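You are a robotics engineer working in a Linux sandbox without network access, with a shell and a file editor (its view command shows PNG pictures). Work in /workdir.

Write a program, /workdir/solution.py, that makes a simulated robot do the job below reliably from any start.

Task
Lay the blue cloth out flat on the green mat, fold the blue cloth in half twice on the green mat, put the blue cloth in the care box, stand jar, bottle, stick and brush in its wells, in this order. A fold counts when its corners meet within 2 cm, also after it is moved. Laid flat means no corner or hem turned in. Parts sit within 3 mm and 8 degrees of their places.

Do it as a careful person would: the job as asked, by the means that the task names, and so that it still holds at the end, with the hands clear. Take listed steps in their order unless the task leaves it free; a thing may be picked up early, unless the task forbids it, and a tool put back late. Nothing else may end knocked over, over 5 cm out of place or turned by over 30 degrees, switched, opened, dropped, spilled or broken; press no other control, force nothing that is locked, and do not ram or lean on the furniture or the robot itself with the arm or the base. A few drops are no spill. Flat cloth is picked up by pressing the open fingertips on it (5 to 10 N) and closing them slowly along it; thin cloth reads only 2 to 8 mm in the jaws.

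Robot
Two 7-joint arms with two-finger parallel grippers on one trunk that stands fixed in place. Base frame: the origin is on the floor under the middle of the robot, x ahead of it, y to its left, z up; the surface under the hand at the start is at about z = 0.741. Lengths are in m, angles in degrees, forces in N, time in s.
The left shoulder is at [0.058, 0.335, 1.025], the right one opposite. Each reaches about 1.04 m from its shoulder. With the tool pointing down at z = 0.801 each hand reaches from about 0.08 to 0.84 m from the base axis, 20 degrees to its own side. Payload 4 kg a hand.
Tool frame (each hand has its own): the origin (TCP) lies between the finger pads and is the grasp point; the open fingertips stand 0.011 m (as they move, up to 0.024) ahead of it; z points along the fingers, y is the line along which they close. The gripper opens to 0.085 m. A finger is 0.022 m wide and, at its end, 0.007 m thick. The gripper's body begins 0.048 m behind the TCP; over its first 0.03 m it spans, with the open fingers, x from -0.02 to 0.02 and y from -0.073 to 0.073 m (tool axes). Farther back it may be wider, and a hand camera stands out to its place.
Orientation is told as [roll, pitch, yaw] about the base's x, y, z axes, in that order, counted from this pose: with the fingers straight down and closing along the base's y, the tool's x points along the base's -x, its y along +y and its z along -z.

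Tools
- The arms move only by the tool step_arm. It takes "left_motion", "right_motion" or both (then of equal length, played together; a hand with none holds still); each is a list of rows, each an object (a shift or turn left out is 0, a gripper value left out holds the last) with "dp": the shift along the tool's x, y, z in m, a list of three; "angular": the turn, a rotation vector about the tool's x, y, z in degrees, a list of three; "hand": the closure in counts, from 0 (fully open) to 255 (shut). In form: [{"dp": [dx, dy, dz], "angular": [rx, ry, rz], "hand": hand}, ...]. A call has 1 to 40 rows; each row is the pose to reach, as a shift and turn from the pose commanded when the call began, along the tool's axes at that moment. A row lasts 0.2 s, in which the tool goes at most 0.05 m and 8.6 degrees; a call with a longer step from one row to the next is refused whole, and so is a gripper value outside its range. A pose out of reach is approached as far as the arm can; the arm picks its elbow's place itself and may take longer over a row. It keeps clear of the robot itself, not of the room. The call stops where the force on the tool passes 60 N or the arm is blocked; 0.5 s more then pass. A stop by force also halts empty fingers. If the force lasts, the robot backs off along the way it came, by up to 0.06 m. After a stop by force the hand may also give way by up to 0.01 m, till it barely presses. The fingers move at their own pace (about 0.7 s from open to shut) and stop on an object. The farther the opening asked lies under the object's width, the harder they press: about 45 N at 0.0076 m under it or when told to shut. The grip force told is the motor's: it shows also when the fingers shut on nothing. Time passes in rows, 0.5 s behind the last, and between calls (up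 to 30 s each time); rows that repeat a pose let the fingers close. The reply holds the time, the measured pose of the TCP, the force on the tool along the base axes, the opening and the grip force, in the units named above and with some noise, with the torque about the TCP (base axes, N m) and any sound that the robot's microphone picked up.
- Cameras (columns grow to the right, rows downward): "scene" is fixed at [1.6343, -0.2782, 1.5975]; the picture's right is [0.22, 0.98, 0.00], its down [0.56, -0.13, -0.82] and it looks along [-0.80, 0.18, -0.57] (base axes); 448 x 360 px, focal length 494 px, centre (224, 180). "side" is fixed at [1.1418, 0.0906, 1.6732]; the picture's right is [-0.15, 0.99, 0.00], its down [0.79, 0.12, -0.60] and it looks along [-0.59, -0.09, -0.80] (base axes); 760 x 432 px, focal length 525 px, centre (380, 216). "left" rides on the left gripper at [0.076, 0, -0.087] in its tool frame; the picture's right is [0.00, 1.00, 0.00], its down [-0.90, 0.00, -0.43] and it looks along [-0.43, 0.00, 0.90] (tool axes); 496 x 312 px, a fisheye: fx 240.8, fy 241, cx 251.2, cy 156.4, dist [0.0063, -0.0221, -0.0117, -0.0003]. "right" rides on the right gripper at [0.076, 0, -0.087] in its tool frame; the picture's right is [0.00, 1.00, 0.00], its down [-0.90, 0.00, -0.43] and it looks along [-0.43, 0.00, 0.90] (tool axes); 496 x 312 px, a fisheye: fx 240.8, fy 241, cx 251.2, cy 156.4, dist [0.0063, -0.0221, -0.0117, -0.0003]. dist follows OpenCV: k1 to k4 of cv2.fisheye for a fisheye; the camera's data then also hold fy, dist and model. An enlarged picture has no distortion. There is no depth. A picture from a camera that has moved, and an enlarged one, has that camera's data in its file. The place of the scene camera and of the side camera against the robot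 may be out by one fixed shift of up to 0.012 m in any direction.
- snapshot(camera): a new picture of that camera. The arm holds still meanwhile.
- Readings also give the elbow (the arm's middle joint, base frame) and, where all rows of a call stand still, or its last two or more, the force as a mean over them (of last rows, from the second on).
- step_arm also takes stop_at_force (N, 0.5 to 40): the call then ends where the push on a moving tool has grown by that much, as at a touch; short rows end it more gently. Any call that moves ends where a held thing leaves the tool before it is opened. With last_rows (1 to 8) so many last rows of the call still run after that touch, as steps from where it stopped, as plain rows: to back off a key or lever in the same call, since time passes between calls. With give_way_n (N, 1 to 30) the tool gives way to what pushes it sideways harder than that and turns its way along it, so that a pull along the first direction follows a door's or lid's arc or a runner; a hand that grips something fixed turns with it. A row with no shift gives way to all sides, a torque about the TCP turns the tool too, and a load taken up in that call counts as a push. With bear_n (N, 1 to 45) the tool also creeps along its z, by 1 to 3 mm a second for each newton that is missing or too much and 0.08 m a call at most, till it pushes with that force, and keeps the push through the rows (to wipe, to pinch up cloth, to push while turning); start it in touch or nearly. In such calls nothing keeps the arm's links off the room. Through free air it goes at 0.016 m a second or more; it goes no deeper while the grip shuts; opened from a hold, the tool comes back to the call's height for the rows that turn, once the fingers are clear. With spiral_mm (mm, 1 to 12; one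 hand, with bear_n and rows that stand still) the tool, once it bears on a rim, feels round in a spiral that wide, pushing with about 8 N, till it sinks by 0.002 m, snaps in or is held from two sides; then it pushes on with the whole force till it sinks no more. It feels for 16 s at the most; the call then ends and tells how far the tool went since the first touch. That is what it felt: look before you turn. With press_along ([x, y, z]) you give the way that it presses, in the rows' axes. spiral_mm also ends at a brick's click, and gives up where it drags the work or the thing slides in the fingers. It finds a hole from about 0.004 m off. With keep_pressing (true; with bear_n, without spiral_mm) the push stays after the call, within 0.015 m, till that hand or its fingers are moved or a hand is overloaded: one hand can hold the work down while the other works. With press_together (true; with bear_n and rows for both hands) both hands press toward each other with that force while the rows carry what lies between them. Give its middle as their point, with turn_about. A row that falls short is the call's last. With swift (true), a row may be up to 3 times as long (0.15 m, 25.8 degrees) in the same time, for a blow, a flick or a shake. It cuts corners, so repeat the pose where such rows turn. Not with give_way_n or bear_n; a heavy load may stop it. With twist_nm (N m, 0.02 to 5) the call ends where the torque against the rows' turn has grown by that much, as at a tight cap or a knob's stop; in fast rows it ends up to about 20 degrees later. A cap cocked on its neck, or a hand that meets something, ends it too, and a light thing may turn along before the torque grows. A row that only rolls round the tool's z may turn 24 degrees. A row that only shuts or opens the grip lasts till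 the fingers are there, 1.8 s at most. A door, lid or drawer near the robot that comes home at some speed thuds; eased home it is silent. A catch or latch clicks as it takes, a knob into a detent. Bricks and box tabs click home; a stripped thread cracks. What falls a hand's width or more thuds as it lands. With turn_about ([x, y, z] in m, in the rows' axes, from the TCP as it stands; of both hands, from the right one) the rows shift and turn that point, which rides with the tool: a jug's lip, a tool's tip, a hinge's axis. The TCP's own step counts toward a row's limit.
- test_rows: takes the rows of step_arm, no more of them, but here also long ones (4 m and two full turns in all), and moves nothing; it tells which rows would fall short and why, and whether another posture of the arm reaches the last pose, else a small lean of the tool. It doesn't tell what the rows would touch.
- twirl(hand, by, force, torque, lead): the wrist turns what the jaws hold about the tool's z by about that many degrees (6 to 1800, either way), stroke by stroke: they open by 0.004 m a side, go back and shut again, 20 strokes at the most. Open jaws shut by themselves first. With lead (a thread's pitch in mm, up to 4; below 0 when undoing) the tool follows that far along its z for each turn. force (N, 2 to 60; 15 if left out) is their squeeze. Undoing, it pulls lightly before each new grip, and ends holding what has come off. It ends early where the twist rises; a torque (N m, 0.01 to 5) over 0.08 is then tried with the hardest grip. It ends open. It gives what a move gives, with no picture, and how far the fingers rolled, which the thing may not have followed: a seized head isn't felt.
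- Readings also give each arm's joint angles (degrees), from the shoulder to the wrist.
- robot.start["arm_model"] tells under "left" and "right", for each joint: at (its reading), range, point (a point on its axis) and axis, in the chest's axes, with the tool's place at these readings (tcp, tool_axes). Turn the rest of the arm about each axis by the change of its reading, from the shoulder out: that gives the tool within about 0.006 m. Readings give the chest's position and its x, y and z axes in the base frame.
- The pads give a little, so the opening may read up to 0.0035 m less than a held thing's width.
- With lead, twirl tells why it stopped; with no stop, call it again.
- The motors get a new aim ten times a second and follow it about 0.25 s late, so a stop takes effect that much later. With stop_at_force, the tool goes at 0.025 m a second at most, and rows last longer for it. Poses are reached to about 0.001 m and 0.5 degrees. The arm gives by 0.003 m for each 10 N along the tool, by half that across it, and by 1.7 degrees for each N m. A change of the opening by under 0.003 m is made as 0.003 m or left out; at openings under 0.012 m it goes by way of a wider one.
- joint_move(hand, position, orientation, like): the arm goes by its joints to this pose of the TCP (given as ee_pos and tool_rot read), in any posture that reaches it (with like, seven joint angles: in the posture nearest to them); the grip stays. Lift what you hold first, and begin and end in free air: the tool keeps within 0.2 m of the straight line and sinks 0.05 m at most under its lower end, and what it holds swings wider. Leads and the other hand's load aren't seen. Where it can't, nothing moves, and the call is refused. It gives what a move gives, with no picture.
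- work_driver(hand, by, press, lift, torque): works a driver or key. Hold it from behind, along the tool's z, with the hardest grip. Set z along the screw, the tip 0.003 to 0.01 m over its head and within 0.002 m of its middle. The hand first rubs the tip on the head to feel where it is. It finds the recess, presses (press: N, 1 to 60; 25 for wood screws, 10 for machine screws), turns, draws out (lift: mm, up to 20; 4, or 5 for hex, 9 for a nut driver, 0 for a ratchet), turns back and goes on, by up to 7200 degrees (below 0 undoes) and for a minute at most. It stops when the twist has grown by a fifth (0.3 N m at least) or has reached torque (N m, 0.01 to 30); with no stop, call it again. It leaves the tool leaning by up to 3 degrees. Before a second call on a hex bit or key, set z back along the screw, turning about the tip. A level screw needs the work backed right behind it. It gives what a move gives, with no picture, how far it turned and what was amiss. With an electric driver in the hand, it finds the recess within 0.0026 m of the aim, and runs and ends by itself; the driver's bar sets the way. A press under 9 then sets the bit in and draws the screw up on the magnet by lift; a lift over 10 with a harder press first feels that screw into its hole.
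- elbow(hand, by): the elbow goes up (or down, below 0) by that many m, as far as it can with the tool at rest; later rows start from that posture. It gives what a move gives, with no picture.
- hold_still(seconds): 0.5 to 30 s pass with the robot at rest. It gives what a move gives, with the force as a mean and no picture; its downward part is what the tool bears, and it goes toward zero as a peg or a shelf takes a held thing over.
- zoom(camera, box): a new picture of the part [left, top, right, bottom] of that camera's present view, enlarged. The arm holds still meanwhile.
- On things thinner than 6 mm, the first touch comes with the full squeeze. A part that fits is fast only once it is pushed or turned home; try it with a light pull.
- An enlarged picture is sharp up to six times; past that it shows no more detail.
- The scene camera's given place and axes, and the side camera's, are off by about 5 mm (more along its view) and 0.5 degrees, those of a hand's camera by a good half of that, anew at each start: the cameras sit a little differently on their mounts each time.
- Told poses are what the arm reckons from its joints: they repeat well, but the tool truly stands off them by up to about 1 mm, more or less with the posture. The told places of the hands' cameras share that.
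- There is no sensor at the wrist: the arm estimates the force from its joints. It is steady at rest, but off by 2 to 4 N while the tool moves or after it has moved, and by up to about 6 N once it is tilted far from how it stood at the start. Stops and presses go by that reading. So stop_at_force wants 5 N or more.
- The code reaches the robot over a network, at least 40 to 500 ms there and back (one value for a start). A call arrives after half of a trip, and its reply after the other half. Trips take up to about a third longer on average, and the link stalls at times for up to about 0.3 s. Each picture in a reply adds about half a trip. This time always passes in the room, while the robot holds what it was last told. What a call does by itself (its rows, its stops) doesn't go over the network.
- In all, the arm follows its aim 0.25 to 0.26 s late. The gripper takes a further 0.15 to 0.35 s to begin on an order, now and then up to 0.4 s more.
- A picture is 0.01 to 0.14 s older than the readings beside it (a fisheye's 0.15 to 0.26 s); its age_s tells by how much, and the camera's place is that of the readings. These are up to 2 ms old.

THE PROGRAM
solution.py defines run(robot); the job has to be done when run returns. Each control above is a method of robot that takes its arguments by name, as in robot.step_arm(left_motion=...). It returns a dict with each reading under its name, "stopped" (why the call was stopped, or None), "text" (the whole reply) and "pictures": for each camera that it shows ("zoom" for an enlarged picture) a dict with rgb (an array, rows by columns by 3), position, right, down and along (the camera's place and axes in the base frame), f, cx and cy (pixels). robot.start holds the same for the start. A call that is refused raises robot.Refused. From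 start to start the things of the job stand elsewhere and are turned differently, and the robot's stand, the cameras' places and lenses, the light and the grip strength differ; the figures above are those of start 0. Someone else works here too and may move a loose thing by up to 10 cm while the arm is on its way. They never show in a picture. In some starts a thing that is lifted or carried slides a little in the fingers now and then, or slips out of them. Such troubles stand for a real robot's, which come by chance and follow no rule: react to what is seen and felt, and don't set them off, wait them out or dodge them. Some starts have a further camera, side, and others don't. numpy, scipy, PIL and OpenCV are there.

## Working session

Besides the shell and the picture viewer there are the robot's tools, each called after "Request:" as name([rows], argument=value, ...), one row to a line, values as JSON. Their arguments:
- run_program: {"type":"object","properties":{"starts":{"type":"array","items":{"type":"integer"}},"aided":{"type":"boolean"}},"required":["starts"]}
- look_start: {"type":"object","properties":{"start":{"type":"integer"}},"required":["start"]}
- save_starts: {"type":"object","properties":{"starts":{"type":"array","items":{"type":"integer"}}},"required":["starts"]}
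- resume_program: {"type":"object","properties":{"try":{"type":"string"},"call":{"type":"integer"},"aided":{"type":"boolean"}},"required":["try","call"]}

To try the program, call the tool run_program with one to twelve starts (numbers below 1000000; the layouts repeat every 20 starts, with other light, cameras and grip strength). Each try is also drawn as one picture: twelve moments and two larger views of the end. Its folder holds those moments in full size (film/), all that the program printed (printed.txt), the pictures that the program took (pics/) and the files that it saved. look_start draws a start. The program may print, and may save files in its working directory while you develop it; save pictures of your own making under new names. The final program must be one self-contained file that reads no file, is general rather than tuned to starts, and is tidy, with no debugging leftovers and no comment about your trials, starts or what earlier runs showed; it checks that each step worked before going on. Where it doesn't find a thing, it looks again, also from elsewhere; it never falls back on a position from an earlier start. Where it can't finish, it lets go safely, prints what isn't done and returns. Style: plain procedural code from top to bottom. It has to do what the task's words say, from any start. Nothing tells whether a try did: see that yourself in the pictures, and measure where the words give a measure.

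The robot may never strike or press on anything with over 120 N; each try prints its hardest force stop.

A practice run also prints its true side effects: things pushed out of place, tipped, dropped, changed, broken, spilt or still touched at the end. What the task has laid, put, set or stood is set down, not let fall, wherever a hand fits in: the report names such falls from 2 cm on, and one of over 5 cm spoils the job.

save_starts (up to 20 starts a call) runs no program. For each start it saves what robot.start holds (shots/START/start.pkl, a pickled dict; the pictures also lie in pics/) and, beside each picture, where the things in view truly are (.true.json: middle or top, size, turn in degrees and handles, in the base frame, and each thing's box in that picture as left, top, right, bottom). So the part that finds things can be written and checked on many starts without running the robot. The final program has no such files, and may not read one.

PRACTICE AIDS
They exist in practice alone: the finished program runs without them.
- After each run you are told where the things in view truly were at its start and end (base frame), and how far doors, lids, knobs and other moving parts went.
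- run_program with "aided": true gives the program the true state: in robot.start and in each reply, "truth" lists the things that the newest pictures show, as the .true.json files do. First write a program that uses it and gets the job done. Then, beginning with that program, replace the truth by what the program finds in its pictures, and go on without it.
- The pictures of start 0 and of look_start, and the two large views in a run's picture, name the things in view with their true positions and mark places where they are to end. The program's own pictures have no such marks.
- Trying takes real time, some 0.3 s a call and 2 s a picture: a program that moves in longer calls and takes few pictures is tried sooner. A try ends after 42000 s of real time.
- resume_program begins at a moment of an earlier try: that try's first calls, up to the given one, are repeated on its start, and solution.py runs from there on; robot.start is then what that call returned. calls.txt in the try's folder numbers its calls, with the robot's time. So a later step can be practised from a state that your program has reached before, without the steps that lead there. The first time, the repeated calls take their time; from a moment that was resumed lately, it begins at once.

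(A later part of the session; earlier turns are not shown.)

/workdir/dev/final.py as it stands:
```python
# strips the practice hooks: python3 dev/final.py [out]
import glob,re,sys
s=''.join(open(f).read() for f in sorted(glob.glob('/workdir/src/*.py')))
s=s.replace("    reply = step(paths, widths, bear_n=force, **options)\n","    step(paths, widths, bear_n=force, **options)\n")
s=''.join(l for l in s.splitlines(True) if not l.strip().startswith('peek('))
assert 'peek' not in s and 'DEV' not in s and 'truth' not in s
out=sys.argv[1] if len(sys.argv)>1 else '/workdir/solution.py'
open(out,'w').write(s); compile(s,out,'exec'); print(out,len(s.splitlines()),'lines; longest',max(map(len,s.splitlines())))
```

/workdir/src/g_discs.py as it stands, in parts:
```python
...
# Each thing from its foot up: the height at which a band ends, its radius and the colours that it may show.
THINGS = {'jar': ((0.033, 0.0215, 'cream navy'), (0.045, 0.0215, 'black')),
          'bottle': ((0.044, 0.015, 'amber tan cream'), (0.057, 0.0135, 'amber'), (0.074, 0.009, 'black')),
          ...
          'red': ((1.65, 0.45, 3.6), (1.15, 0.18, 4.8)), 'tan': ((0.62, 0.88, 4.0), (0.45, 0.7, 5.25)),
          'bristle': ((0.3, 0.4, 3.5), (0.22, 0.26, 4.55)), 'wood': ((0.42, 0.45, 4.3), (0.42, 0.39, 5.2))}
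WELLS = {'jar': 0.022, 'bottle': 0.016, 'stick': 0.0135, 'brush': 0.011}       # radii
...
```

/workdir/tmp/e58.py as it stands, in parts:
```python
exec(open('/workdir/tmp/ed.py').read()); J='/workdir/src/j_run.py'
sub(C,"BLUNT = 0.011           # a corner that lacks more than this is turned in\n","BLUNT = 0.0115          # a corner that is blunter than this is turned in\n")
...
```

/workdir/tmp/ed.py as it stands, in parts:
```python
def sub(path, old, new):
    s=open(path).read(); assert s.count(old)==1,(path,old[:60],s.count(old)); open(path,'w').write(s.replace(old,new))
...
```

```bash
cd /workdir && cat src/d_handle.py src/c_outline.py; ls runs 2>/dev/null | tail -30; ls
```

```text
# ---------------------------------------------------------------- handling the cloth

PAD = 0.011             # half the width of a finger
PINCH = 0.04            # opening from which flat cloth is gathered


def touch_pose(hand, place, heading, width=PINCH, lean=0):
    """Pose with both open fingertips on the table round the place; None where no lean along the heading reaches it.

    A lean that is asked for points the fingers away from the shoulder.
    """
    outward = 1 if abs(wrap(heading - bearing(hand, place))) < 90 else -1
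    for extra in sorted(range(-25, 46), key=abs):
        slope = outward * (lean + extra)
        q = make_pose(hand, above(place, PAD * abs(np.sin(np.radians(slope)))), heading, slope * unit(heading))
        q = backed(q, tips_ahead(width) - TIP)
        if within_reach(hand, q):
            return q
    return None


def corner_pose(hand, cloth, corner, heading=None):
    """Pose nearest to a corner in which both fingertips come down on the cloth."""
    heading = bearing(hand, corner) if heading is None else heading
    rough = touch_pose(hand, corner, heading)
    heel = 0 if rough is None else np.clip(rough[4:] @ unit(heading) / 8, -1, 1) * 0.004
    pads = [(s * 0.007 - heel) * unit(heading) + t * (PINCH / 2 + 0.012) * unit(heading + 90)
            for s in (-1, 1) for t in (-1, 1)]
    places = grid(corner, 0.09, 0.002).reshape(-1, 2)
    shortfall = np.maximum(0.006 - inside(cloth, places[:, None] + pads).min(1), 0)
    return touch_pose(hand, places[np.argmin(norm(places - corner) + 30 * shortfall)], heading)


def well_inside(cloth, place, depth):
    """The nearest place that lies so far inside the cloth's outline."""
    places = grid(place, 0.06, 0.002).reshape(-1, 2)
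    return places[np.argmin(norm(places - place) + 30 * np.maximum(depth - inside(cloth, places), 0))]


def bear(paths, widths, force, **options):
    """Follow the paths while pressing on the table."""
    if len(paths) == 1:
        options['press_along'] = (-tool(next(iter(paths)))[1][2]).tolist()
    reply = step(paths, widths, bear_n=force, **options)
    peek(reply)


def press(hands, force=8, **options):
    bear({hand: [pose(hand)] * 3 for hand in hands}, None, force, **options)


def land(poses, width):
    """Bring the fingertips down at this opening and press them on the cloth; tells whether they got there."""
    if any(q is None for q in poses.values()):
        return False
    grip, hovers = {hand: width for hand in poses}, {hand: raised(hand, q, 0.045) for hand, q in poses.items()}
    nearer = min(poses, key=lambda hand: poses[hand][0])
    if np.ptp([q[0] for q in poses.values()]) > max(0.1, 1.5 * np.ptp([q[1] for q in poses.values()])):
        other = other_than(nearer)
        aside = reaching(other, above(poses[other][:2] + [0, 0.25 * SIGN[other]], 0.2), poses[other][3])
        travel({nearer: hovers[nearer], other: aside}, grip=grip)
    if not travel(hovers, grip=grip):
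        return False
    raise_elbows(poses)
    close = {hand: [backed(q, 0.006) if len(poses) > 1 else shifted(q, 0, 0, 0.006)] for hand, q in poses.items()}
    if not move(close, speed=0.1, grip=grip):
        return False
    press(poses)
    return True


def stroke(shifts, force):
    """Slide the pressing fingertips a short way."""
    bear({hand: [shifted(pose(hand), *(share * shift)) for share in (0.3, 0.7, 1, 1, 1)]
          for hand, shift in shifts.items()}, None, force)


def slide(hand, place, shift, width, force):
    """Press the fingertips on the cloth and slide them by so much; tells whether they got there."""
    travel({other_than(hand): rest_pose(other_than(hand))})
    if not land({hand: touch_pose(hand, place, bearing(hand, place), width)}, width):
        return False
    shares = np.r_[np.linspace(0, 1, int(norm(shift) / 0.008) + 4)[1:], 1, 1]
    bear({hand: [shifted(pose(hand), *(share * shift)) for share in shares]}, None, force)
    lift([hand], 0.06)
    return True


def knead(widths, shifts, force=8):
    """Work the pressing fingers through these openings while each hand slides through its list of shifts."""
    jog = 0.0008 * (np.arange(40) % 2)                  # rows that only work the grip would be slow
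    paths = {hand: [shifted(shifted(pose(hand), *shift), tiny) for shift, tiny in zip(way, jog)]
             for hand, way in shifts.items()}
    bear(paths, widths if isinstance(widths, dict) else {hand: widths for hand in shifts}, force)


def shut(hands):
    """Shut the pressing fingers, if they are not shut yet."""
    if max(reading(hand, 'grip_width') for hand in hands) > 0.012:
        knead([0.013, 0, 0], {hand: np.zeros((3, 2)) for hand in hands})


def gather(hands):
    """Close the pressing fingers slowly, so that the cloth rises between them."""
    widths = np.r_[np.linspace(PINCH, 0.013, 5)[1:], 0, 0, 0]
    knead(widths, {hand: np.zeros((len(widths), 2)) for hand in hands})
    shut(hands)


def held(hands):
    return all(holding(hand) for hand in hands)


def pinch(poses):
    """Pinch up the uppermost layer at these poses; tells whether every hand has it."""
    if not land(poses, PINCH):
        return False
    gather(poses)
    lift(poses, 0.02)
    peek('say', 'pinch', *[(hand[0], reading(hand, 'grip_width'), reading(hand, 'grip_force')) for hand in poses])
    return held(poses)


def nip(hand, crease, inward, draw):
    """Take all layers at a crease, between one finger on the cloth and one on the table; tells whether it has them.

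    The inner finger first draws the top layer inward, which raises the crease, and then stays while the other comes up.
    """
    q = touch_pose(hand, crease + 0.012 * inward, angle(inward) - 90)
    if q is None or not land({hand: shifted(q, 0, 0, 0, 0, *(3 * inward))}, PINCH):
        return False
    stroke({hand: draw * inward}, 6)
    widths = np.r_[np.linspace(PINCH, 0.013, 5)[1:], 0, 0, 0]
    knead(widths, {hand: np.outer(0.55 * (PINCH - np.maximum(widths, 0.004)), inward)}, 6)
    shut([hand])
    peek('say', 'nip', reading(hand, 'grip_width'))
    return holding(hand)


def let_go():
    """Set down whatever a hand holds of the cloth, and lift both hands clear."""
    full = [hand for hand in HANDS if reading(hand, 'grip_width') < 0.012]
    low = [hand for hand in HANDS if hand in full or pose(hand)[2] < state['table'] + 0.06]
    laden = [hand for hand in full if holding(hand)]
    if len(laden) == 1 and pose(laden[0])[2] > state['table'] + 0.1:
        hand, other = laden[0], other_than(laden[0])
        travel({other: rest_pose(other)}, grip={other: FULL})
        go(hand, *[reaching(hand, above(state['mat'] + [0, SIGN[hand] * aside], height), pose(hand)[3])
                   for aside, height in ((-0.1, 0.3), (0.12, 0.05))], speed=0.15)
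        low = full = laden
    if full:
        move({hand: [reaching(hand, above(pose(hand), 0.012), pose(hand)[3], pose(hand)[4:])] for hand in full},
             speed=0.12)
        set_grip(full, 0.03)
    if low:
        lift(low, 0.07)


def grasp(keep_lean=False):
    """How the hands stand on the line from the right to the left one: middle, direction and each hand's seat."""
    tips = np.array([pose(hand)[:2] for hand in HANDS])
    line = 90 + wrap(angle(tips[0] - tips[1]) - 90)
    seats = {hand: [(tip - tips.mean(0)) @ unit(line), pose(hand)[3] - line, keep_lean * pose(hand)[4:] @ unit(line)]
             for hand, tip in zip(HANDS, tips)}
    return {'middle': tips.mean(0), 'line': line, 'seats': seats}


def carry(hold, *stations, speed=0.13, settle=0):
    """Move the holding hands as one through stations of middle, height and lean; tells whether they still hold."""
    ways = {hand: [reaching(hand, above(middle + offset * unit(hold['line']), height), hold['line'] + heading,
                            own * unit(hold['line']) + lean) for middle, height, lean in stations]
            for hand, (offset, heading, own) in hold['seats'].items()}
    hold['middle'] = stations[-1][0]
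    move(ways, speed=speed, spin=30, settle=settle)
    return held(ways)


def swing(hold, middle, height, line):
    """Carry the hanging cloth to a place, turning it on the way; tells whether the hands still hold."""
    count = int(abs(line - hold['line']) / 12) + 1
    rise = pose(next(iter(hold['seats'])))[2] - state['table']
    course = np.linspace([*hold['middle'], rise, hold['line']], [*middle, height, line], count + 1)[1:]
    ways = {hand: [reaching(hand, above(at[:2] + offset * unit(at[3]), at[2]), at[3] + heading, own * unit(at[3]))
                   for at in course] for hand, (offset, heading, own) in hold['seats'].items()}
    hold.update(middle=np.array(middle), line=line)
    move(ways, speed=0.14, spin=30, settle=2)
    return held(ways)


def tauten(hold, span):
    """Draw the hands apart till the cloth between them is just taut, to this span at the most."""
    line = unit(hold['line'])
    slack = span - (pose(LEFT) - pose(RIGHT))[:2] @ line
    if slack > 0.003:
        taut = not go(LEFT, shifted(pose(LEFT), *(slack * line)), speed=0.05, stop_at_force=5)
        half = (pose(LEFT) - pose(RIGHT))[:2] @ line / 2 - 0.004 * taut
        hold['middle'] = (pose(LEFT) + pose(RIGHT))[:2] / 2
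        for hand in HANDS:
            hold['seats'][hand][0] = SIGN[hand] * half
    peek('say', 'taut', slack, 2 * hold['seats'][LEFT][0], reading(LEFT, 'contact_force'), reading(LEFT, 'grip_width'), reading(RIGHT, 'grip_width'))
    return held(HANDS)


def lay(hold, foot, way, length, end, lean=0, drag=0.008):
    """Let the hanging cloth's lower edge touch at the foot, lay the rest down along the way and drag it on a little."""
    profile = [(0.1 * length + 0.6 * drag, length - 0.018, 0), (0.6 * length + 0.7 * drag, 0.55 * length, 0.5),
               (length + 0.7 * drag - 0.025, max(end, 0.035), 1), (length + drag, end, 1)]
    return carry(hold, *[(foot + way * s, z, -way * lean * share) for s, z, share in profile], speed=0.11)

# ---------------------------------------------------------------- seeing the cloth

PITCH = 0.0015          # of the cloth's plan views
SPACING = 0.004         # of the points on its outline
HEM = 0.31              # rough length of a hem
BLUNT = 0.0115          # a corner that is blunter than this is turned in


def cloth_in(pic, centre, half=0.36):
    """The cloth's middle, area and outline (counterclockwise) in a picture, and whether all of it shows."""
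    places = grid(centre, half, PITCH)
    view = plan(pic, places)
    mask = largest(blue(view))
    if mask.sum() * PITCH ** 2 < 0.004:
        return None
    border = max(cv2.findContours(mask.astype(np.uint8), cv2.RETR_EXTERNAL, cv2.CHAIN_APPROX_NONE)[0], key=len)[:, 0]
    line = ndimage.gaussian_filter1d(places[border[:, 1], border[:, 0]], 1.2, axis=0, mode='wrap')
    if np.sum(line[:, 0] * np.roll(line[:, 1], -1) - line[:, 1] * np.roll(line[:, 0], -1)) < 0:
        line = line[::-1]
    line = np.vstack([line, line[:1]])
    arc = np.r_[0, np.cumsum(norm(np.diff(line, axis=0)))]
    marks = np.linspace(0, arc[-1], int(arc[-1] / SPACING), endpoint=False)
    seen = ndimage.binary_erosion(view.sum(-1) > 0, iterations=4)
    return {'middle': places[mask].mean(0), 'area': mask.sum() * PITCH ** 2, 'whole': not (mask & ~seen).any(),
            'outline': np.stack([np.interp(marks, arc, line[:, k]) for k in (0, 1)], 1), 'pic': pic,
            'depth': ndimage.distance_transform_edt(mask) * PITCH, 'origin': places[0, 0]}


def inside(cloth, points):
    """How far these points lie inside the cloth's outline."""
    cells = (np.asarray(points) - cloth['origin']) / PITCH
    return ndimage.map_coordinates(cloth['depth'], np.moveaxis(cells, -1, 0), order=1)


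def turning(outline, reach):
    """The angle by which the outline turns left at each point, judged from so many points on either side."""
    return wrap(angle((np.roll(outline, -reach, 0) - outline).T) - angle((outline - np.roll(outline, reach, 0)).T))


def sharpest(turn, least):
    """The points at which an outline turns most, and by at least so much."""
    return np.nonzero((turn > least) & (turn == ndimage.maximum_filter1d(turn, 11, mode='wrap')))[0]


def hems(cloth):
    """Stretches of the outline that may be a hem between two corners, the likeliest first."""
    outline = cloth['outline']
    count = len(outline)
    turn = turning(outline, 5)
    inward = unit(angle((np.roll(outline, -5, 0) - np.roll(outline, 5, 0)).T) + 90).T
    thin = inside(cloth, outline + 0.05 * inward) < 0.03
    notches = sharpest(-turn, 15)
    corners = {i: min(turn[i], 85, 190 - turn[i]) / 85 for i in sharpest(turn, 35)}
    starts = {**{(i + 4) % count: 0.4 for i in notches}, **corners}
    ends = {**{(i - 4) % count: 0.4 for i in notches}, **corners}
    found = []
    for i, first in starts.items():
        for j, last in ends.items():
            between = np.arange(i, i + (j - i) % count + 1) % count
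            length = len(between) * SPACING
            if 0.12 < length < 0.46 and norm(outline[i] - outline[j]) > 0.1:
                bends = turn[between[7:-7]]
                flaws = max(bends.max() - 30, 0) / 130 + max(-bends.min() - 12, 0) / 45 + 2 * thin[between[7:-7]].mean()
                misfit = max((HEM - 0.02 - length) / 0.12, (length - HEM - 0.02) / 0.05, 0)
                found.append((first + last - flaws - misfit + 3 * min(length - HEM, 0), outline[between]))
    return sorted(found, key=lambda hem: -hem[0])


def quadrangle(cloth):
    """Corners (counterclockwise) of the four straight lines that fit the outline."""
    outline = cloth['outline']
    middle, sides, turn = cv2.minAreaRect(outline.astype(np.float32))
    lines = []
    for k in range(4):
        out = unit(turn + 90 * k)
        u, v = (outline - middle) @ square_to(out), (outline - middle) @ out
        part = np.abs(u) / sides[1 - k % 2] < 0.87 * v / sides[k % 2]
        if part.sum() < 5:
            part = v > np.median(v)
        weights = np.ones(part.sum())
        for _ in range(6):
            fit = np.polyfit(u[part], v[part], 1, w=weights)
            weights = 1 / np.hypot(v[part] - np.polyval(fit, u[part]), 0.002)
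        normal = out - fit[0] * square_to(out)
        lines.append([*normal, fit[1] + normal @ middle])
    lines = np.array(lines)
    return np.array([np.linalg.solve(lines[[k - 1, k], :2], lines[[k - 1, k], 2]) for k in range(4)])


def missing(cloth):
    """How far the cloth stays from each corner of its quadrangle."""
    return norm(quadrangle(cloth)[:, None] - cloth['outline']).min(1)


def bluntness(cloth):
    """What is missing of each corner, and more for a notch such as a tip leaves that is turned under."""
    near = norm(quadrangle(cloth)[:, None] - cloth['outline']) < 0.024
    return missing(cloth) + 0.00026 * np.max(near * -turning(cloth['outline'], 3), axis=1)


def threads(cloth):
    """Lines across the cloth along its weave: how much shorter each is than on a flat square, and its two ends."""
    corners, share = quadrangle(cloth), np.linspace(0, 1, 9)[:, None, None]
    ends = np.vstack([corners[[0, 3]] * (1 - share) + corners[[1, 2]] * share,
                      corners[[0, 1]] * (1 - share) + corners[[3, 2]] * share])
    ends = cloth['outline'][np.argmin(norm(ends[:, :, None] - cloth['outline']), -1)]
    lengths = norm(ends[:, 0] - ends[:, 1])
    return np.clip(np.percentile(lengths, 80), HEM, 1.05 * HEM) - lengths, ends


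def lies_flat(cloth, tolerance):
    """Whether the cloth lies on the mat as a full square, with no corner or hem turned in."""
    return (cloth['area'] > 0.98 * HEM ** 2 and threads(cloth)[0].max() < tolerance and bluntness(cloth).max() < BLUNT
            and np.abs(cloth['outline'] - state['mat']).max() < state['mat size'])


def shading(pic, places):
    """Logarithm of the cloth's brightness, without the blue that may be overexposed."""
    return np.log(plan(pic, places)[..., :2].sum(-1) + 6)


def roughness(cloth, hem):
    """How sharply the shading changes on the band behind this hem."""
    band = hem[5:-5, None] + np.arange(0.012, 0.075, 0.002)[:, None] * square_to(along(hem[-1] - hem[0]))
    shade = ndimage.gaussian_filter(shading(cloth['pic'], band), 1)
    return np.percentile(np.hypot(*np.gradient(shade)) * (inside(cloth, band) > 0.008), 95)


def damage(cloth, hem):
    """How far the corners at this hem's ends are out of true, once the cloth lies nearly open."""
    if cloth['area'] < 0.8 * HEM ** 2:
        return 0
    corners = quadrangle(cloth)
    faults = missing(cloth) + 0.001 * np.abs(turning(corners, 1) - 90)
    return sum(faults[np.argmin(norm(corners - end))] for end in hem[[0, -1]])


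def look_at_cloth(hand=None, radius=0.25):
    """Look down on the cloth, from wherever it takes to see all of it. With a hand given, the other stays put."""
    best = None
    for attempt in range(4):
        centre = state['cloth']
        eye = hand or nearer_hand(centre)
        view = look_pose(eye, above(centre), min(radius * 1.9 + 0.03 * attempt, 0.52))
        goals = {eye: view} if hand else {**{other: rest_pose(other) for other in HANDS}, eye: view}
        travel(goals, grip={other: FULL for other in goals}, settle=1)
        cloth = cloth_in(close_up(eye, above(centre), radius * (1 + 0.15 * attempt)), centre)
        if cloth and cloth['whole'] and norm(cloth['outline'] - centre).max() < 1.25 * radius * (1 + 0.15 * attempt):
            state['cloth'] = cloth['middle']
            return cloth
        best = cloth or best
        cloth = cloth_in(snapshot(eye), centre, 0.6) or cloth_in(snapshot('scene'), state['mat'], 0.6)
        if cloth:
            state['cloth'] = cloth['middle']
    if best is None:
        raise Trouble('the cloth was not found')
    return best


def find_cloth():
    """Take down roughly where the cloth lies, looking round the table if the fixed camera does not show it."""
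    cloth = cloth_in(snapshot('scene'), state['mat'], 0.6)
    for attempt in range(12):
        if cloth:
            state['cloth'] = cloth['middle']
            return
        cloth = cloth_in(*look_round(state['mat'], attempt))
    raise Trouble('the cloth was not found')


def pleat_on(cloth, tip, out):
    """How far behind this point of a hem the picture shows the inner edge of a pleat."""
    depths = np.arange(0.008, 0.13, 0.001)
    strip = tip - depths[:, None, None] * out + np.linspace(-0.02, 0.02, 21)[:, None] * square_to(out)
    shade = np.where(inside(cloth, strip) > 0.004, shading(cloth['pic'], strip), np.nan)
    steps = np.nan_to_num(np.diff(shade, axis=0)).mean(1)
    edges = np.abs(ndimage.gaussian_filter1d(steps, 2))
    return depths[np.nonzero(edges >= 0.6 * edges.max())[0][-1]]
053_start221
053_start222
053_start223
054_start224
054_start225
054_start226
054_start227
054_start228
054_start229
054_start230
054_start231
054_start232
054_start233
054_start234
054_start239
055_start219
056_start219
057_start219
058_start184
058_start185
058_start186
058_start187
058_start188
058_start189
058_start190
058_start191
058_start192
058_start193
058_start194
058_start195
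__pycache__
dev
pics
runs
shots
solution.py
src
start0
tmp
```

```bash
cd /workdir && python3 - <<'E'
exec(open('/workdir/tmp/ed.py').read())
sub(G,"'cream navy')","'cream navy print')")
sub(G,"""'wood': ((0.42, 0.45, 4.3), (0.42, 0.39, 5.2))}""","""'wood': ((0.42, 0.45, 4.3), (0.42, 0.39, 5.2)),
          'print': ((-0.46, -0.72, 4.45), (0.0, -0.04, 5.55))}""")
E
sed -n 1,16p src/g_discs.py
for r in 046 047 048 049 058; do echo == $r; for d in runs/${r}_start*; do f=$(find $d -name notes.txt | head -1); [ -n "$f" ] && echo -n "$(basename $d | cut -c10-): " && grep -h bared $f | awk '{for(i=1;i<=NF;i++) if($i=="bared") printf "%.1f ", $(i+2)*1000}' && echo; done; done
```

```text
# ---------------------------------------------------------------- seeing the things and their wells

# Each thing from its foot up: the height at which a band ends, its radius and the colours that it may show.
THINGS = {'jar': ((0.033, 0.0215, 'cream navy print'), (0.045, 0.0215, 'black')),
          'bottle': ((0.044, 0.015, 'amber tan cream'), (0.057, 0.0135, 'amber'), (0.074, 0.009, 'black')),
          'stick': ((0.04, 0.0125, 'cream'), (0.058, 0.012, 'red')),
          'brush': ((0.043, 0.01, 'tan'), (0.052, 0.0085, ''), (0.073, 0.009, 'bristle'))}
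# The tints of each colour, from shaded to lit.
SHADES = {'black': ((0.05, 0.06, 3.3), (-0.01, -0.03, 5.0)), 'navy': ((-0.3, -0.4, 3.4), (-0.25, -0.3, 4.3)),
          'cream': ((0.12, 0.36, 4.4), (0.1, 0.28, 5.6)), 'amber': ((0.95, 0.95, 3.6), (1.1, 1.25, 4.5)),
          'red': ((1.65, 0.45, 3.6), (1.15, 0.18, 4.8)), 'tan': ((0.62, 0.88, 4.0), (0.45, 0.7, 5.25)),
          'bristle': ((0.3, 0.4, 3.5), (0.22, 0.26, 4.55)), 'wood': ((0.42, 0.45, 4.3), (0.42, 0.39, 5.2)),
          'print': ((-0.46, -0.72, 4.45), (0.0, -0.04, 5.55))}
WELLS = {'jar': 0.022, 'bottle': 0.016, 'stick': 0.0135, 'brush': 0.011}       # radii
WELL_TOP, WELL_FLOOR, BOX_FLOOR = 0.027, 0.009, 0.006                          # heights above the table
== 046
102: 
81: 
82: 
84: 
86: 
89: 
90: 
92: 
94: 
95: 
96: 
98: 
== 047
101: 4.4 
103: 8.2 
104: 3.7 0.2 
105: 3.6 
106: 3.9 
107: 
108: 8.0 
109: 4.8 
110: 6.0 
113: 5.2 5.6 
117: 8.8 
119: 2.0 
== 048
120: 14.0 
121: 10.6 
122: 9.9 9.9 
123: 4.7 
124: 8.0 
127: 12.6 
130: 6.4 
131: 5.0 
132: 3.7 
134: 5.6 
135: 10.4 
138: 10.6 
== 049
140: 3.4 1.9 
141: 5.1 4.4 
142: 9.0 0.0 
143: 9.2 0.0 
144: 4.5 0.0 
145: 6.6 1.0 
146: 6.8 4.4 
147: 3.0 6.3 
148: 5.6 
149: 11.6 0.0 
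150: 8.1 0.0 
151: 10.3 5.3 
== 058
184: 8.9 0.0 3.0 2.3 
185: 10.3 
186: 6.8 
187: 4.3 
188: 7.3 
189: 10.5 
190: 8.4 
191: 2.5 
192: 5.0 
193: 5.7 
194: 10.7 9.0 
195: 6.1 
```

```bash
cd /workdir && f=$(find runs/058_start186 -name notes.txt); cat $f | cut -c1-260 | head -80
```

```text
29.3 refined 12 [0.0015, 0.0006, -0.0008, -0.0007, -0.0006, 0.0006, -0.0006, 0.0001] 0.1925 [-0.1343, -0.273, -0.1342, -0.3317, -0.1341, -0.3814, -0.134, -0.4262]
32.0 cloth (0.27, [101, 282, 106, 184, 60, 221]) sides [151, 323, 261, 70] gaps [36, 7, 48, 4] slack 258
32.0 haul
51.1 cloth (0.73, [119, 320, 303, 304, 390, 306]) sides [318, 172, 310, 299] gaps [7, 8, 12, 15] slack 132
51.1 hem [0.5595, 0.0653] [0.6236, -0.2] 1.0 neat True 0
67.7 pinch ('l', 0.0025, 3.8) ('r', 0.002, 20.6)
71.2 taut 0.0095 0.2817 [-1.2, -0.3, -1.5] 0.0025 0.002
88.8 cloth (0.71, [229, 393, 315, 306, 372, 219]) sides [309, 227, 313, 228] gaps [3, 17, 3, 7] slack 89
88.8 threads [89.0, 82.0, 84.0, 84.0, 82.0, 84.0, 81.0, 82.0, 87.0]
88.8 stretch (2, 6) [[0.036, 0.045], [0.037, 0.047]]
105.1 cloth (0.81, [256, 409, 314, 307, 391, 248]) sides [319, 260, 307, 260] gaps [9, 13, 3, 3] slack 61
105.1 threads [61.0, 52.0, 51.0, 52.0, 54.0, 54.0, 51.0, 52.0, 60.0]
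105.1 stretch (2, 6) [[0.054, 0.047], [0.055, 0.047]]
118.6 cloth (0.92, [292, 432, 314, 306, 416, 287]) sides [320, 294, 310, 296] gaps [5, 12, 2, 4] slack 26
118.6 threads [26.0, 19.0, 19.0, 21.0, 23.0, 20.0, 17.0, 18.0, 23.0]
118.6 stretch (2, 6) [[0.083, 0.036], [0.082, 0.036]]
133.8 cloth (0.95, [305, 436, 314, 308, 426, 292]) sides [313, 310, 304, 317] gaps [11, 2, 5, 8] slack 18
133.8 threads [12.0, 4.0, 1.0, 2.0, 5.0, 7.0, 7.0, 10.0, 18.0]
133.8 stretch [0, 8] [[0.106, 0.035], [0.055, 0.036]]
148.1 cloth (0.98, [307, 447, 316, 305, 427, 308]) sides [314, 309, 313, 316] gaps [4, 7, 2, 5] slack 13
148.1 threads [13.0, 4.0, 3.0, 4.0, 6.0, 3.0, -2.0, -2.0, 5.0]
162.5 pinch ('l', 0.0025, 5.5) ('r', 0.0025, 4.1)
176.2 cloth (0.5, [13, 323, 317, 311, 305, 6]) sides [157, 317, 159, 322] gaps [4, 1, 2, 5] slack 165
176.2 FOLDS 0.21 (0.5, [13, 323, 317, 311, 305, 6]) [[-163, 2], [-151, -2], [160, 0], [154, -1]]
176.2 top [0.0, 0.0] (0.5, [13, 323, 317, 311, 305, 6]) [[-163, 2], [-151, -2], [160, 0], [154, -1]]
188.9 bared 0.011 0.0068 [[-162, 3], [-148, -6], [154, 4], [155, 0]]
200.4 gripped 0.0039 [[-145, 1], [-133, -10], [139, 5], [138, 3]]
202.0 under [-19.8992, 0.2062] -0.021 0.0039
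213.0 double 0.0031 0.0039
219.2 level [[2, -138, -17], [-10, -147, -24], [-5, -147, -1], [-1, -147, 6]]
228.7 cloth (0.26, [18, 10, 8, 10, 10, 4]) sides [164, 166, 161, 163] gaps [2, 8, 4, 23] slack 160
228.7 FOLDS 0.15 (0.26, [18, 10, 8, 10, 10, 4]) [[7, 5], [-9, -3], [1, -3], [1, 1]]
228.7 top [0.0088, -0.0089] (0.26, [18, 10, 8, 10, 10, 4]) [[7, 5], [-9, -3], [1, -3], [1, 1]]
237.5 nip 0.0059
252.2 cloth (0.26, [18, 8, 5, 16, 14, 4]) sides [158, 161, 165, 162] gaps [17, 4, 4, 5] slack 159
252.2 FOLDS 0.16 (0.26, [18, 8, 5, 16, 14, 4]) [[1, 7], [-8, -9], [5, 0], [2, 2]]
252.2 top [0.013, -0.0] (0.26, [18, 8, 5, 16, 14, 4]) [[6, 4], [-12, -1], [3, -4], [3, 0]]
255.9 fits ('jar', 0.64, None, ([0, 0], 0.74, 0)) ('bottle', 0.67, None, ([0, 0], 0.74, 0)) ('stick', 0.59, None, ([-1, 0], 0.74, 0)) ('brush', 0.71, None, ([0, 1], 0.74, 0))
259.1 fits ('jar', 0.66, None, ([0, -1], 0.74, 0)) ('bottle', 0.45, None, ([-1, -1], 0.74, 0)) ('brush', 0.32, 70, ([242, 190], 0.74, 0))
265.2 take left jar 0.0431 -0.0001 ([-2, 1], 0.74, 0)
278.3 fits ('jar', 0.75, None, ([2, 0], 0.741, 0))
283.7 take right jar 0.0431 0.0006 ([2, 0], 0.741, 0)
293.7 well 0.02 [0.0001, 0.0]
297.1 aim jar [0.0002, -0.0005] ([0, -1], 0.794, 0) [0.6, 2.6]
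301.7 down [-0.0003, 0.0007, -0.0001] [0.6, 1.6, 2.7]
305.8 in well jar 0.96997386 [0.0005, 0.0003] ([0, 0], 0.75, 0)
310.1 fits ('bottle', 0.64, None, ([2, -1], 0.74, 0)) ('brush', 0.35, 290, ([243, 57], 0.74, 0))
316.2 take right bottle 0.0297 0.0006 ([2, -1], 0.74, 0)
328.5 well 0.02 [0.0003, -0.0003]
331.9 aim bottle [0.0002, 0.0] ([0, -2], 0.792, 1) [1.0, 2.0]
336.7 down [-0.0, 0.0, 0.0013] [0.2, 1.1, 1.7]
340.6 in well bottle 0.9414496 [0.0005, -0.0019] ([0, -2], 0.75, 0)
343.4 fits ('stick', 0.72, None, ([-2, 1], 0.74, 0))
348.6 take left stick 0.0249 -0.0001 ([-1, 0], 0.74, 0)
361.1 fits ('stick', 0.83, None, ([1, -2], 0.741, 0))
366.4 take right stick 0.0249 0.001 ([1, -1], 0.741, 0)
374.9 well 0.02 [-0.0002, -0.0001]
378.4 aim stick [-0.0001, 0.0001] ([0, -2], 0.792, 0) [0.9, 2.0]
383.2 down [-0.0003, -0.0002, 0.0011] [-0.2, 1.9, 1.0]
386.9 in well stick 0.95906204 [0.0, -0.002] ([-1, -2], 0.75, 0)
389.8 fits ('brush', 0.71, None, ([0, 0], 0.74, 0))
395.2 take left brush 0.0199 0.0006 ([-3, 0], 0.74, 0)
409.5 fits ('brush', 0.75, None, ([2, 0], 0.741, 0))
414.9 take right brush 0.0199 0.0003 ([0, -1], 0.741, 1)
423.6 well 0.02 [0.0003, -0.0003]
427.1 aim brush [-0.0005, 0.0002] ([0, -2], 0.793, 1) [1.3, 1.5]
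431.7 down [0.0004, -0.0004, -0.001] [-0.8, 0.3, 3.2]
435.4 in well brush 0.88028574 [0.0001, -0.0006] ([0, -2], 0.75, 0)
437.1 in well jar 0.9699067 [0.0002, 0.0005] ([0, 1], 0.75, 0)
438.4 in well bottle 0.9411994 [0.0007, -0.0013] ([0, -1], 0.75, 0)
439.8 in well stick 0.95914835 [-0.0004, -0.0025] ([-1, -2], 0.75, 0)
441.1 in well brush 0.88313377 [0.0001, -0.0009] ([0, -2], 0.75, 0)
```

```bash
cd /workdir && python3 dev/final.py && awk 'length>120' solution.py | head; grep -n "peek\|truth\|debug" solution.py | head; wc -l solution.py; python3 -m pyflakes solution.py 2>&1 | head; cp solution.py tmp/solution_v059.py; rm -rf tmp/src_v059; cp -r src tmp/src_v059; timeout 500 python3 dev/fake.py 3 2>&1 | tail -5
```

```text
/workdir/solution.py 1957 lines; longest 120
1957 solution.py
python3.13: No module named pyflakes
Stopped: the bottle could not be stood in its well. Not in the box: bottle.
calls 305 time 555
```

Request:
run_program(starts=[240,241,242,243,244,245,246,247,248,249,250,251])

```text
start 240: the program ran to its end; ended at 510 s after 276 calls; force stops 0; side effects: none; picture: runs/059_start240/film.png
truly, at the start (base frame, m): blue cloth middle [0.78, 0.292, 0.759], its own corners [[0.661, 0.288, 0.741], [0.763, 0.268, 0.741], [0.91, 0.366, 0.741], [0.758, 0.218, 0.741]], 27% lying open; green mat top [0.61, 0.0, 0.741], turned -90.0 degrees; care box top [0.615, -0.345, 0.746], turned -90.0 degrees; polish jar middle [0.505, 0.228, 0.764], turned 25.0 degrees; dip bottle middle [0.521, 0.35, 0.777], turned 100.0 degrees; rouge stick middle [0.405, 0.465, 0.769], turned -119.0 degrees; dusting brush middle [0.518, 0.285, 0.777], turned -69.0 degrees; walnut care box middle [0.58, -0.345, 0.755], turned -90.0 degrees
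truly, at the end (base frame, m): blue cloth middle [0.616, -0.34, 0.749], its own corners [[0.691, -0.265, 0.764], [0.68, -0.267, 0.76], [0.689, -0.269, 0.747], [0.681, -0.271, 0.747]], 27% lying open; green mat top [0.61, 0.0, 0.741], turned -90.0 degrees; care box top [0.616, -0.345, 0.746], turned -90.0 degrees; polish jar middle [0.476, -0.273, 0.773], turned 28.0 degrees; dip bottle middle [0.476, -0.333, 0.787], turned 100.0 degrees; rouge stick middle [0.477, -0.383, 0.779], turned -119.0 degrees; dusting brush middle [0.477, -0.427, 0.787], turned 158.0 degrees; walnut care box middle [0.58, -0.345, 0.755], turned -90.0 degrees

start 241: the program ran to its end; ended at 534 s after 276 calls; force stops 0; side effects: none; picture: runs/059_start241/film.png
truly, at the start (base frame, m): blue cloth middle [0.753, 0.34, 0.758], its own corners [[0.637, 0.357, 0.741], [0.737, 0.341, 0.741], [0.877, 0.406, 0.741], [0.726, 0.272, 0.741]], 26% lying open; green mat top [0.61, 0.05, 0.741], turned -90.0 degrees; care box top [0.615, -0.295, 0.746], turned -90.0 degrees; polish jar middle [0.519, 0.359, 0.763], turned 53.0 degrees; dip bottle middle [0.66, 0.492, 0.777], turned -113.0 degrees; rouge stick middle [0.456, 0.497, 0.769], turned 116.0 degrees; dusting brush middle [0.512, 0.42, 0.777], turned 12.0 degrees; walnut care box middle [0.58, -0.295, 0.755], turned -90.0 degrees
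truly, at the end (base frame, m): blue cloth middle [0.616, -0.291, 0.749], its own corners [[0.693, -0.214, 0.754], [0.683, -0.219, 0.754], [0.69, -0.223, 0.747], [0.688, -0.217, 0.747]], 27% lying open; green mat top [0.61, 0.05, 0.741], turned -90.0 degrees; care box top [0.616, -0.295, 0.746], turned -90.0 degrees; polish jar middle [0.477, -0.223, 0.773], turned 53.0 degrees; dip bottle middle [0.477, -0.28, 0.787], turned -114.0 degrees; rouge stick middle [0.478, -0.332, 0.779], turned 117.0 degrees; dusting brush middle [0.477, -0.376, 0.787], turned 12.0 degrees; walnut care box middle [0.58, -0.295, 0.755], turned -90.0 degrees

start 242: the program ran to its end; ended at 448 s after 233 calls; force stops 0; side effects: none; picture: runs/059_start242/film.png
truly, at the start (base frame, m): blue cloth middle [0.689, 0.198, 0.759], its own corners [[0.575, 0.231, 0.741], [0.663, 0.201, 0.74], [0.843, 0.229, 0.741], [0.653, 0.122, 0.741]], 28% lying open; green mat top [0.56, -0.1, 0.741], turned -90.0 degrees; care box top [0.565, -0.445, 0.746], turned -90.0 degrees; polish jar middle [0.515, 0.188, 0.763], turned 91.0 degrees; dip bottle middle [0.401, 0.339, 0.777], turned 24.0 degrees; rouge stick middle [0.5, 0.245, 0.769], turned 130.0 degrees; dusting brush middle [0.446, 0.227, 0.777], turned -143.0 degrees; walnut care box middle [0.53, -0.445, 0.755], turned -90.0 degrees
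truly, at the end (base frame, m): blue cloth middle [0.563, -0.442, 0.749], its own corners [[0.644, -0.368, 0.753], [0.63, -0.371, 0.75], [0.633, -0.375, 0.747], [0.637, -0.37, 0.748]], 27% lying open; green mat top [0.56, -0.1, 0.741], turned -90.0 degrees; care box top [0.565, -0.445, 0.746], turned -90.0 degrees; polish jar middle [0.426, -0.374, 0.773], turned 91.0 degrees; dip bottle middle [0.426, -0.433, 0.787], turned 25.0 degrees; rouge stick middle [0.427, -0.483, 0.779], turned 131.0 degrees; dusting brush middle [0.425, -0.528, 0.787], turned -143.0 degrees; walnut care box middle [0.53, -0.445, 0.755], turned -90.0 degrees

start 243: the program ran to its end; ended at 789 s after 411 calls; force stops 0; side effects: none; picture: runs/059_start243/film.png
truly, at the start (base frame, m): blue cloth middle [0.662, 0.196, 0.76], its own corners [[0.535, 0.237, 0.743], [0.641, 0.211, 0.741], [0.783, 0.225, 0.741], [0.626, 0.105, 0.742]], 28% lying open; green mat top [0.56, -0.05, 0.741], turned -90.0 degrees; care box top [0.565, -0.395, 0.746], turned -90.0 degrees; polish jar middle [0.419, 0.383, 0.763], turned 174.0 degrees; dip bottle middle [0.533, 0.378, 0.777], turned 17.0 degrees; rouge stick middle [0.445, 0.229, 0.769], turned 25.0 degrees; dusting brush middle [0.377, 0.237, 0.777], turned -53.0 degrees; walnut care box middle [0.53, -0.395, 0.755], turned -90.0 degrees
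truly, at the end (base frame, m): blue cloth middle [0.565, -0.392, 0.749], its own corners [[0.64, -0.311, 0.75], [0.633, -0.318, 0.754], [0.636, -0.324, 0.747], [0.626, -0.312, 0.747]], 27% lying open; green mat top [0.56, -0.05, 0.741], turned -90.0 degrees; care box top [0.566, -0.395, 0.746], turned -90.0 degrees; polish jar middle [0.427, -0.323, 0.773], turned 174.0 degrees; dip bottle middle [0.427, -0.382, 0.787], turned 16.0 degrees; rouge stick middle [0.427, -0.432, 0.779], turned 26.0 degrees; dusting brush middle [0.427, -0.477, 0.787], turned -53.0 degrees; walnut care box middle [0.53, -0.395, 0.755], turned -90.0 degrees

start 244: the program ran to its end; ended at 492 s after 233 calls; force stops 0; side effects: none; picture: runs/059_start244/film.png
truly, at the start (base frame, m): blue cloth middle [0.75, 0.194, 0.758], its own corners [[0.632, 0.23, 0.741], [0.715, 0.162, 0.741], [0.896, 0.226, 0.741], [0.72, 0.146, 0.741]], 27% lying open; green mat top [0.61, -0.1, 0.741], turned -90.0 degrees; care box top [0.615, -0.445, 0.746], turned -90.0 degrees; polish jar middle [0.516, 0.341, 0.763], turned 37.0 degrees; dip bottle middle [0.445, 0.187, 0.777], turned -8.0 degrees; rouge stick middle [0.426, 0.27, 0.769], turned -152.0 degrees; dusting brush middle [0.559, 0.205, 0.777], turned 16.0 degrees; walnut care box middle [0.58, -0.445, 0.755], turned -90.0 degrees
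truly, at the end (base frame, m): blue cloth middle [0.615, -0.442, 0.749], its own corners [[0.693, -0.366, 0.75], [0.68, -0.37, 0.75], [0.687, -0.375, 0.747], [0.69, -0.367, 0.748]], 27% lying open; green mat top [0.61, -0.1, 0.741], turned -90.0 degrees; care box top [0.615, -0.445, 0.746], turned -90.0 degrees; polish jar middle [0.477, -0.374, 0.773], turned 37.0 degrees; dip bottle middle [0.476, -0.433, 0.787], turned -8.0 degrees; rouge stick middle [0.477, -0.483, 0.779], turned -151.0 degrees; dusting brush middle [0.477, -0.527, 0.787], turned 15.0 degrees; walnut care box middle [0.58, -0.445, 0.755], turned -90.0 degrees

start 245: the program ran to its end; ended at 480 s after 232 calls; force stops 0; side effects: none; picture: runs/059_start245/film.png
truly, at the start (base frame, m): blue cloth middle [0.675, 0.167, 0.761], its own corners [[0.562, 0.206, 0.741], [0.654, 0.179, 0.74], [0.805, 0.167, 0.741], [0.639, 0.085, 0.742]], 28% lying open; green mat top [0.51, -0.1, 0.741], turned -90.0 degrees; care box top [0.515, -0.445, 0.746], turned -90.0 degrees; polish jar middle [0.404, 0.166, 0.763], turned -88.0 degrees; dip bottle middle [0.346, 0.23, 0.777], turned 8.0 degrees; rouge stick middle [0.535, 0.307, 0.769], turned 68.0 degrees; dusting brush middle [0.335, 0.286, 0.777], turned -109.0 degrees
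truly, at the end (base frame, m): blue cloth middle [0.516, -0.442, 0.749], its own corners [[0.59, -0.363, 0.751], [0.578, -0.367, 0.75], [0.591, -0.369, 0.747], [0.588, -0.367, 0.748]], 26% lying open; green mat top [0.51, -0.1, 0.741], turned -90.0 degrees; care box top [0.515, -0.445, 0.746], turned -90.0 degrees; polish jar middle [0.375, -0.372, 0.773], turned -88.0 degrees; dip bottle middle [0.375, -0.431, 0.787], turned 8.0 degrees; rouge stick middle [0.376, -0.482, 0.779], turned 68.0 degrees; dusting brush middle [0.376, -0.527, 0.787], turned -110.0 degrees; walnut care box middle [0.48, -0.445, 0.755], turned -90.0 degrees

start 246: the program ran to its end; ended at 460 s after 232 calls; force stops 0; side effects: none; picture: runs/059_start246/film.png
truly, at the start (base frame, m): blue cloth middle [0.674, 0.183, 0.755], its own corners [[0.549, 0.17, 0.743], [0.65, 0.178, 0.741], [0.818, 0.254, 0.741], [0.642, 0.12, 0.741]], 27% lying open; green mat top [0.56, -0.1, 0.741], turned -90.0 degrees; care box top [0.565, -0.445, 0.746], turned -90.0 degrees; polish jar middle [0.378, 0.197, 0.763], turned -167.0 degrees; dip bottle middle [0.388, 0.259, 0.777], turned -66.0 degrees; rouge stick middle [0.548, 0.151, 0.769], turned 75.0 degrees; dusting brush middle [0.593, 0.341, 0.777], turned 109.0 degrees
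truly, at the end (base frame, m): blue cloth middle [0.567, -0.442, 0.749], its own corners [[0.645, -0.366, 0.751], [0.632, -0.371, 0.75], [0.644, -0.372, 0.747], [0.64, -0.368, 0.747]], 27% lying open; green mat top [0.56, -0.1, 0.741], turned -90.0 degrees; care box top [0.566, -0.445, 0.746], turned -90.0 degrees; polish jar middle [0.427, -0.373, 0.773], turned -168.0 degrees; dip bottle middle [0.427, -0.432, 0.787], turned -66.0 degrees; rouge stick middle [0.427, -0.482, 0.779], turned 76.0 degrees; dusting brush middle [0.427, -0.527, 0.787], turned 108.0 degrees; walnut care box middle [0.53, -0.445, 0.755], turned -90.0 degrees

start 247: the program ran to its end; ended at 691 s after 357 calls; force stops 0; side effects: none; picture: runs/059_start247/film.png
truly, at the start (base frame, m): blue cloth middle [0.707, 0.236, 0.76], its own corners [[0.594, 0.257, 0.741], [0.676, 0.227, 0.74], [0.841, 0.278, 0.741], [0.679, 0.177, 0.741]], 24% lying open; green mat top [0.61, -0.05, 0.741], turned -90.0 degrees; care box top [0.615, -0.395, 0.746], turned -90.0 degrees; polish jar middle [0.455, 0.283, 0.763], turned -108.0 degrees; dip bottle middle [0.606, 0.359, 0.777], turned -47.0 degrees; rouge stick middle [0.669, 0.375, 0.769], turned -21.0 degrees; dusting brush middle [0.575, 0.298, 0.777], turned 87.0 degrees
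truly, at the end (base frame, m): blue cloth middle [0.614, -0.389, 0.749], its own corners [[0.691, -0.312, 0.748], [0.683, -0.315, 0.75], [0.686, -0.32, 0.747], [0.688, -0.313, 0.748]], 26% lying open; green mat top [0.61, -0.05, 0.741], turned -90.0 degrees; care box top [0.615, -0.395, 0.746], turned -90.0 degrees; polish jar middle [0.477, -0.323, 0.773], turned -106.0 degrees; dip bottle middle [0.475, -0.382, 0.787], turned -50.0 degrees; rouge stick middle [0.477, -0.433, 0.779], turned -24.0 degrees; dusting brush middle [0.476, -0.477, 0.787], turned 106.0 degrees; walnut care box middle [0.58, -0.395, 0.755], turned -90.0 degrees

start 248: the program ran to its end; ended at 699 s after 338 calls; force stops 0; side effects: none; picture: runs/059_start248/film.png
truly, at the start (base frame, m): blue cloth middle [0.659, 0.123, 0.759], its own corners [[0.548, 0.148, 0.741], [0.644, 0.109, 0.741], [0.791, 0.177, 0.741], [0.623, 0.043, 0.742]], 29% lying open; green mat top [0.51, -0.15, 0.741], turned -90.0 degrees; care box top [0.515, -0.495, 0.746], turned -90.0 degrees; polish jar middle [0.332, 0.242, 0.763], turned 135.0 degrees; dip bottle middle [0.407, 0.249, 0.777], turned -65.0 degrees; rouge stick middle [0.376, 0.109, 0.769], turned 44.0 degrees; dusting brush middle [0.351, 0.154, 0.777], turned -10.0 degrees; walnut care box middle [0.48, -0.495, 0.755], turned -90.0 degrees
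truly, at the end (base frame, m): blue cloth middle [0.517, -0.491, 0.749], its own corners [[0.596, -0.414, 0.749], [0.584, -0.418, 0.751], [0.59, -0.422, 0.747], [0.589, -0.418, 0.747]], 27% lying open; green mat top [0.51, -0.15, 0.741], turned -90.0 degrees; care box top [0.516, -0.495, 0.746], turned -90.0 degrees; polish jar middle [0.377, -0.423, 0.773], turned 134.0 degrees; dip bottle middle [0.377, -0.483, 0.787], turned -63.0 degrees; rouge stick middle [0.377, -0.532, 0.779], turned 45.0 degrees; dusting brush middle [0.376, -0.578, 0.787], turned -9.0 degrees; walnut care box middle [0.48, -0.495, 0.755], turned -90.0 degrees

start 249: the program ran to its end; ended at 417 s after 227 calls; force stops 0; side effects: none; picture: runs/059_start249/film.png
truly, at the start (base frame, m): blue cloth middle [0.734, 0.141, 0.758], its own corners [[0.625, 0.186, 0.741], [0.713, 0.167, 0.74], [0.871, 0.123, 0.741], [0.707, 0.061, 0.743]], 24% lying open; green mat top [0.61, -0.15, 0.741], turned -90.0 degrees; care box top [0.615, -0.495, 0.746], turned -90.0 degrees; polish jar middle [0.52, 0.123, 0.763], turned -129.0 degrees; dip bottle middle [0.481, 0.258, 0.777], turned 50.0 degrees; rouge stick middle [0.434, 0.146, 0.769], turned 85.0 degrees; dusting brush middle [0.629, 0.244, 0.777], turned 178.0 degrees; walnut care box middle [0.58, -0.495, 0.755], turned -90.0 degrees
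truly, at the end (base frame, m): blue cloth middle [0.615, -0.493, 0.749], its own corners [[0.692, -0.415, 0.747], [0.68, -0.421, 0.751], [0.691, -0.425, 0.747], [0.69, -0.417, 0.747]], 27% lying open; green mat top [0.61, -0.15, 0.741], turned -90.0 degrees; care box top [0.615, -0.495, 0.746], turned -90.0 degrees; polish jar middle [0.477, -0.423, 0.773], turned -132.0 degrees; dip bottle middle [0.477, -0.483, 0.787], turned 52.0 degrees; rouge stick middle [0.477, -0.533, 0.779], turned 84.0 degrees; dusting brush middle [0.477, -0.578, 0.787], turned 180.0 degrees; walnut care box middle [0.58, -0.495, 0.755], turned -90.0 degrees

start 250: the program ran to its end; ended at 549 s after 282 calls; force stops 0; side effects: none; picture: runs/059_start250/film.png
truly, at the start (base frame, m): blue cloth middle [0.833, 0.166, 0.76], its own corners [[0.727, 0.224, 0.741], [0.809, 0.17, 0.741], [0.972, 0.124, 0.741], [0.776, 0.123, 0.741]], 28% lying open; green mat top [0.71, -0.1, 0.741], turned -90.0 degrees; care box top [0.715, -0.445, 0.746], turned -90.0 degrees; polish jar middle [0.667, 0.326, 0.763], turned 136.0 degrees; dip bottle middle [0.539, 0.364, 0.777], turned -157.0 degrees; rouge stick middle [0.6, 0.279, 0.769], turned -126.0 degrees; dusting brush middle [0.598, 0.156, 0.777], turned 33.0 degrees
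truly, at the end (base frame, m): blue cloth middle [0.717, -0.443, 0.749], its own corners [[0.795, -0.367, 0.751], [0.783, -0.371, 0.75], [0.793, -0.373, 0.747], [0.792, -0.369, 0.747]], 26% lying open; green mat top [0.71, -0.1, 0.741], turned -90.0 degrees; care box top [0.715, -0.447, 0.746], turned -89.0 degrees; polish jar middle [0.576, -0.378, 0.773], turned 136.0 degrees; dip bottle middle [0.576, -0.436, 0.787], turned -151.0 degrees; rouge stick middle [0.576, -0.487, 0.779], turned -129.0 degrees; dusting brush middle [0.578, -0.532, 0.787], turned 32.0 degrees; walnut care box middle [0.68, -0.448, 0.755], turned -89.0 degrees

start 251: the program ran to its end; ended at 434 s after 238 calls; force stops 0; side effects: none; picture: runs/059_start251/film.png
truly, at the start (base frame, m): blue cloth middle [0.699, 0.183, 0.76], its own corners [[0.586, 0.22, 0.741], [0.677, 0.184, 0.741], [0.845, 0.2, 0.741], [0.656, 0.139, 0.743]], 25% lying open; green mat top [0.56, -0.05, 0.741], turned -90.0 degrees; care box top [0.565, -0.395, 0.746], turned -90.0 degrees; polish jar middle [0.408, 0.33, 0.763], turned 129.0 degrees; dip bottle middle [0.427, 0.212, 0.777], turned 164.0 degrees; rouge stick middle [0.569, 0.233, 0.769], turned -92.0 degrees; dusting brush middle [0.404, 0.267, 0.777], turned 176.0 degrees; walnut care box middle [0.53, -0.395, 0.755], turned -90.0 degrees
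truly, at the end (base frame, m): blue cloth middle [0.565, -0.392, 0.749], its own corners [[0.644, -0.317, 0.748], [0.631, -0.32, 0.75], [0.64, -0.321, 0.747], [0.638, -0.318, 0.747]], 27% lying open; green mat top [0.56, -0.05, 0.741], turned -90.0 degrees; care box top [0.565, -0.395, 0.746], turned -90.0 degrees; polish jar middle [0.425, -0.324, 0.773], turned 130.0 degrees; dip bottle middle [0.426, -0.382, 0.787], turned 164.0 degrees; rouge stick middle [0.426, -0.433, 0.779], turned -92.0 degrees; dusting brush middle [0.426, -0.478, 0.787], turned 176.0 degrees; walnut care box middle [0.53, -0.395, 0.755], turned -90.0 degrees
```

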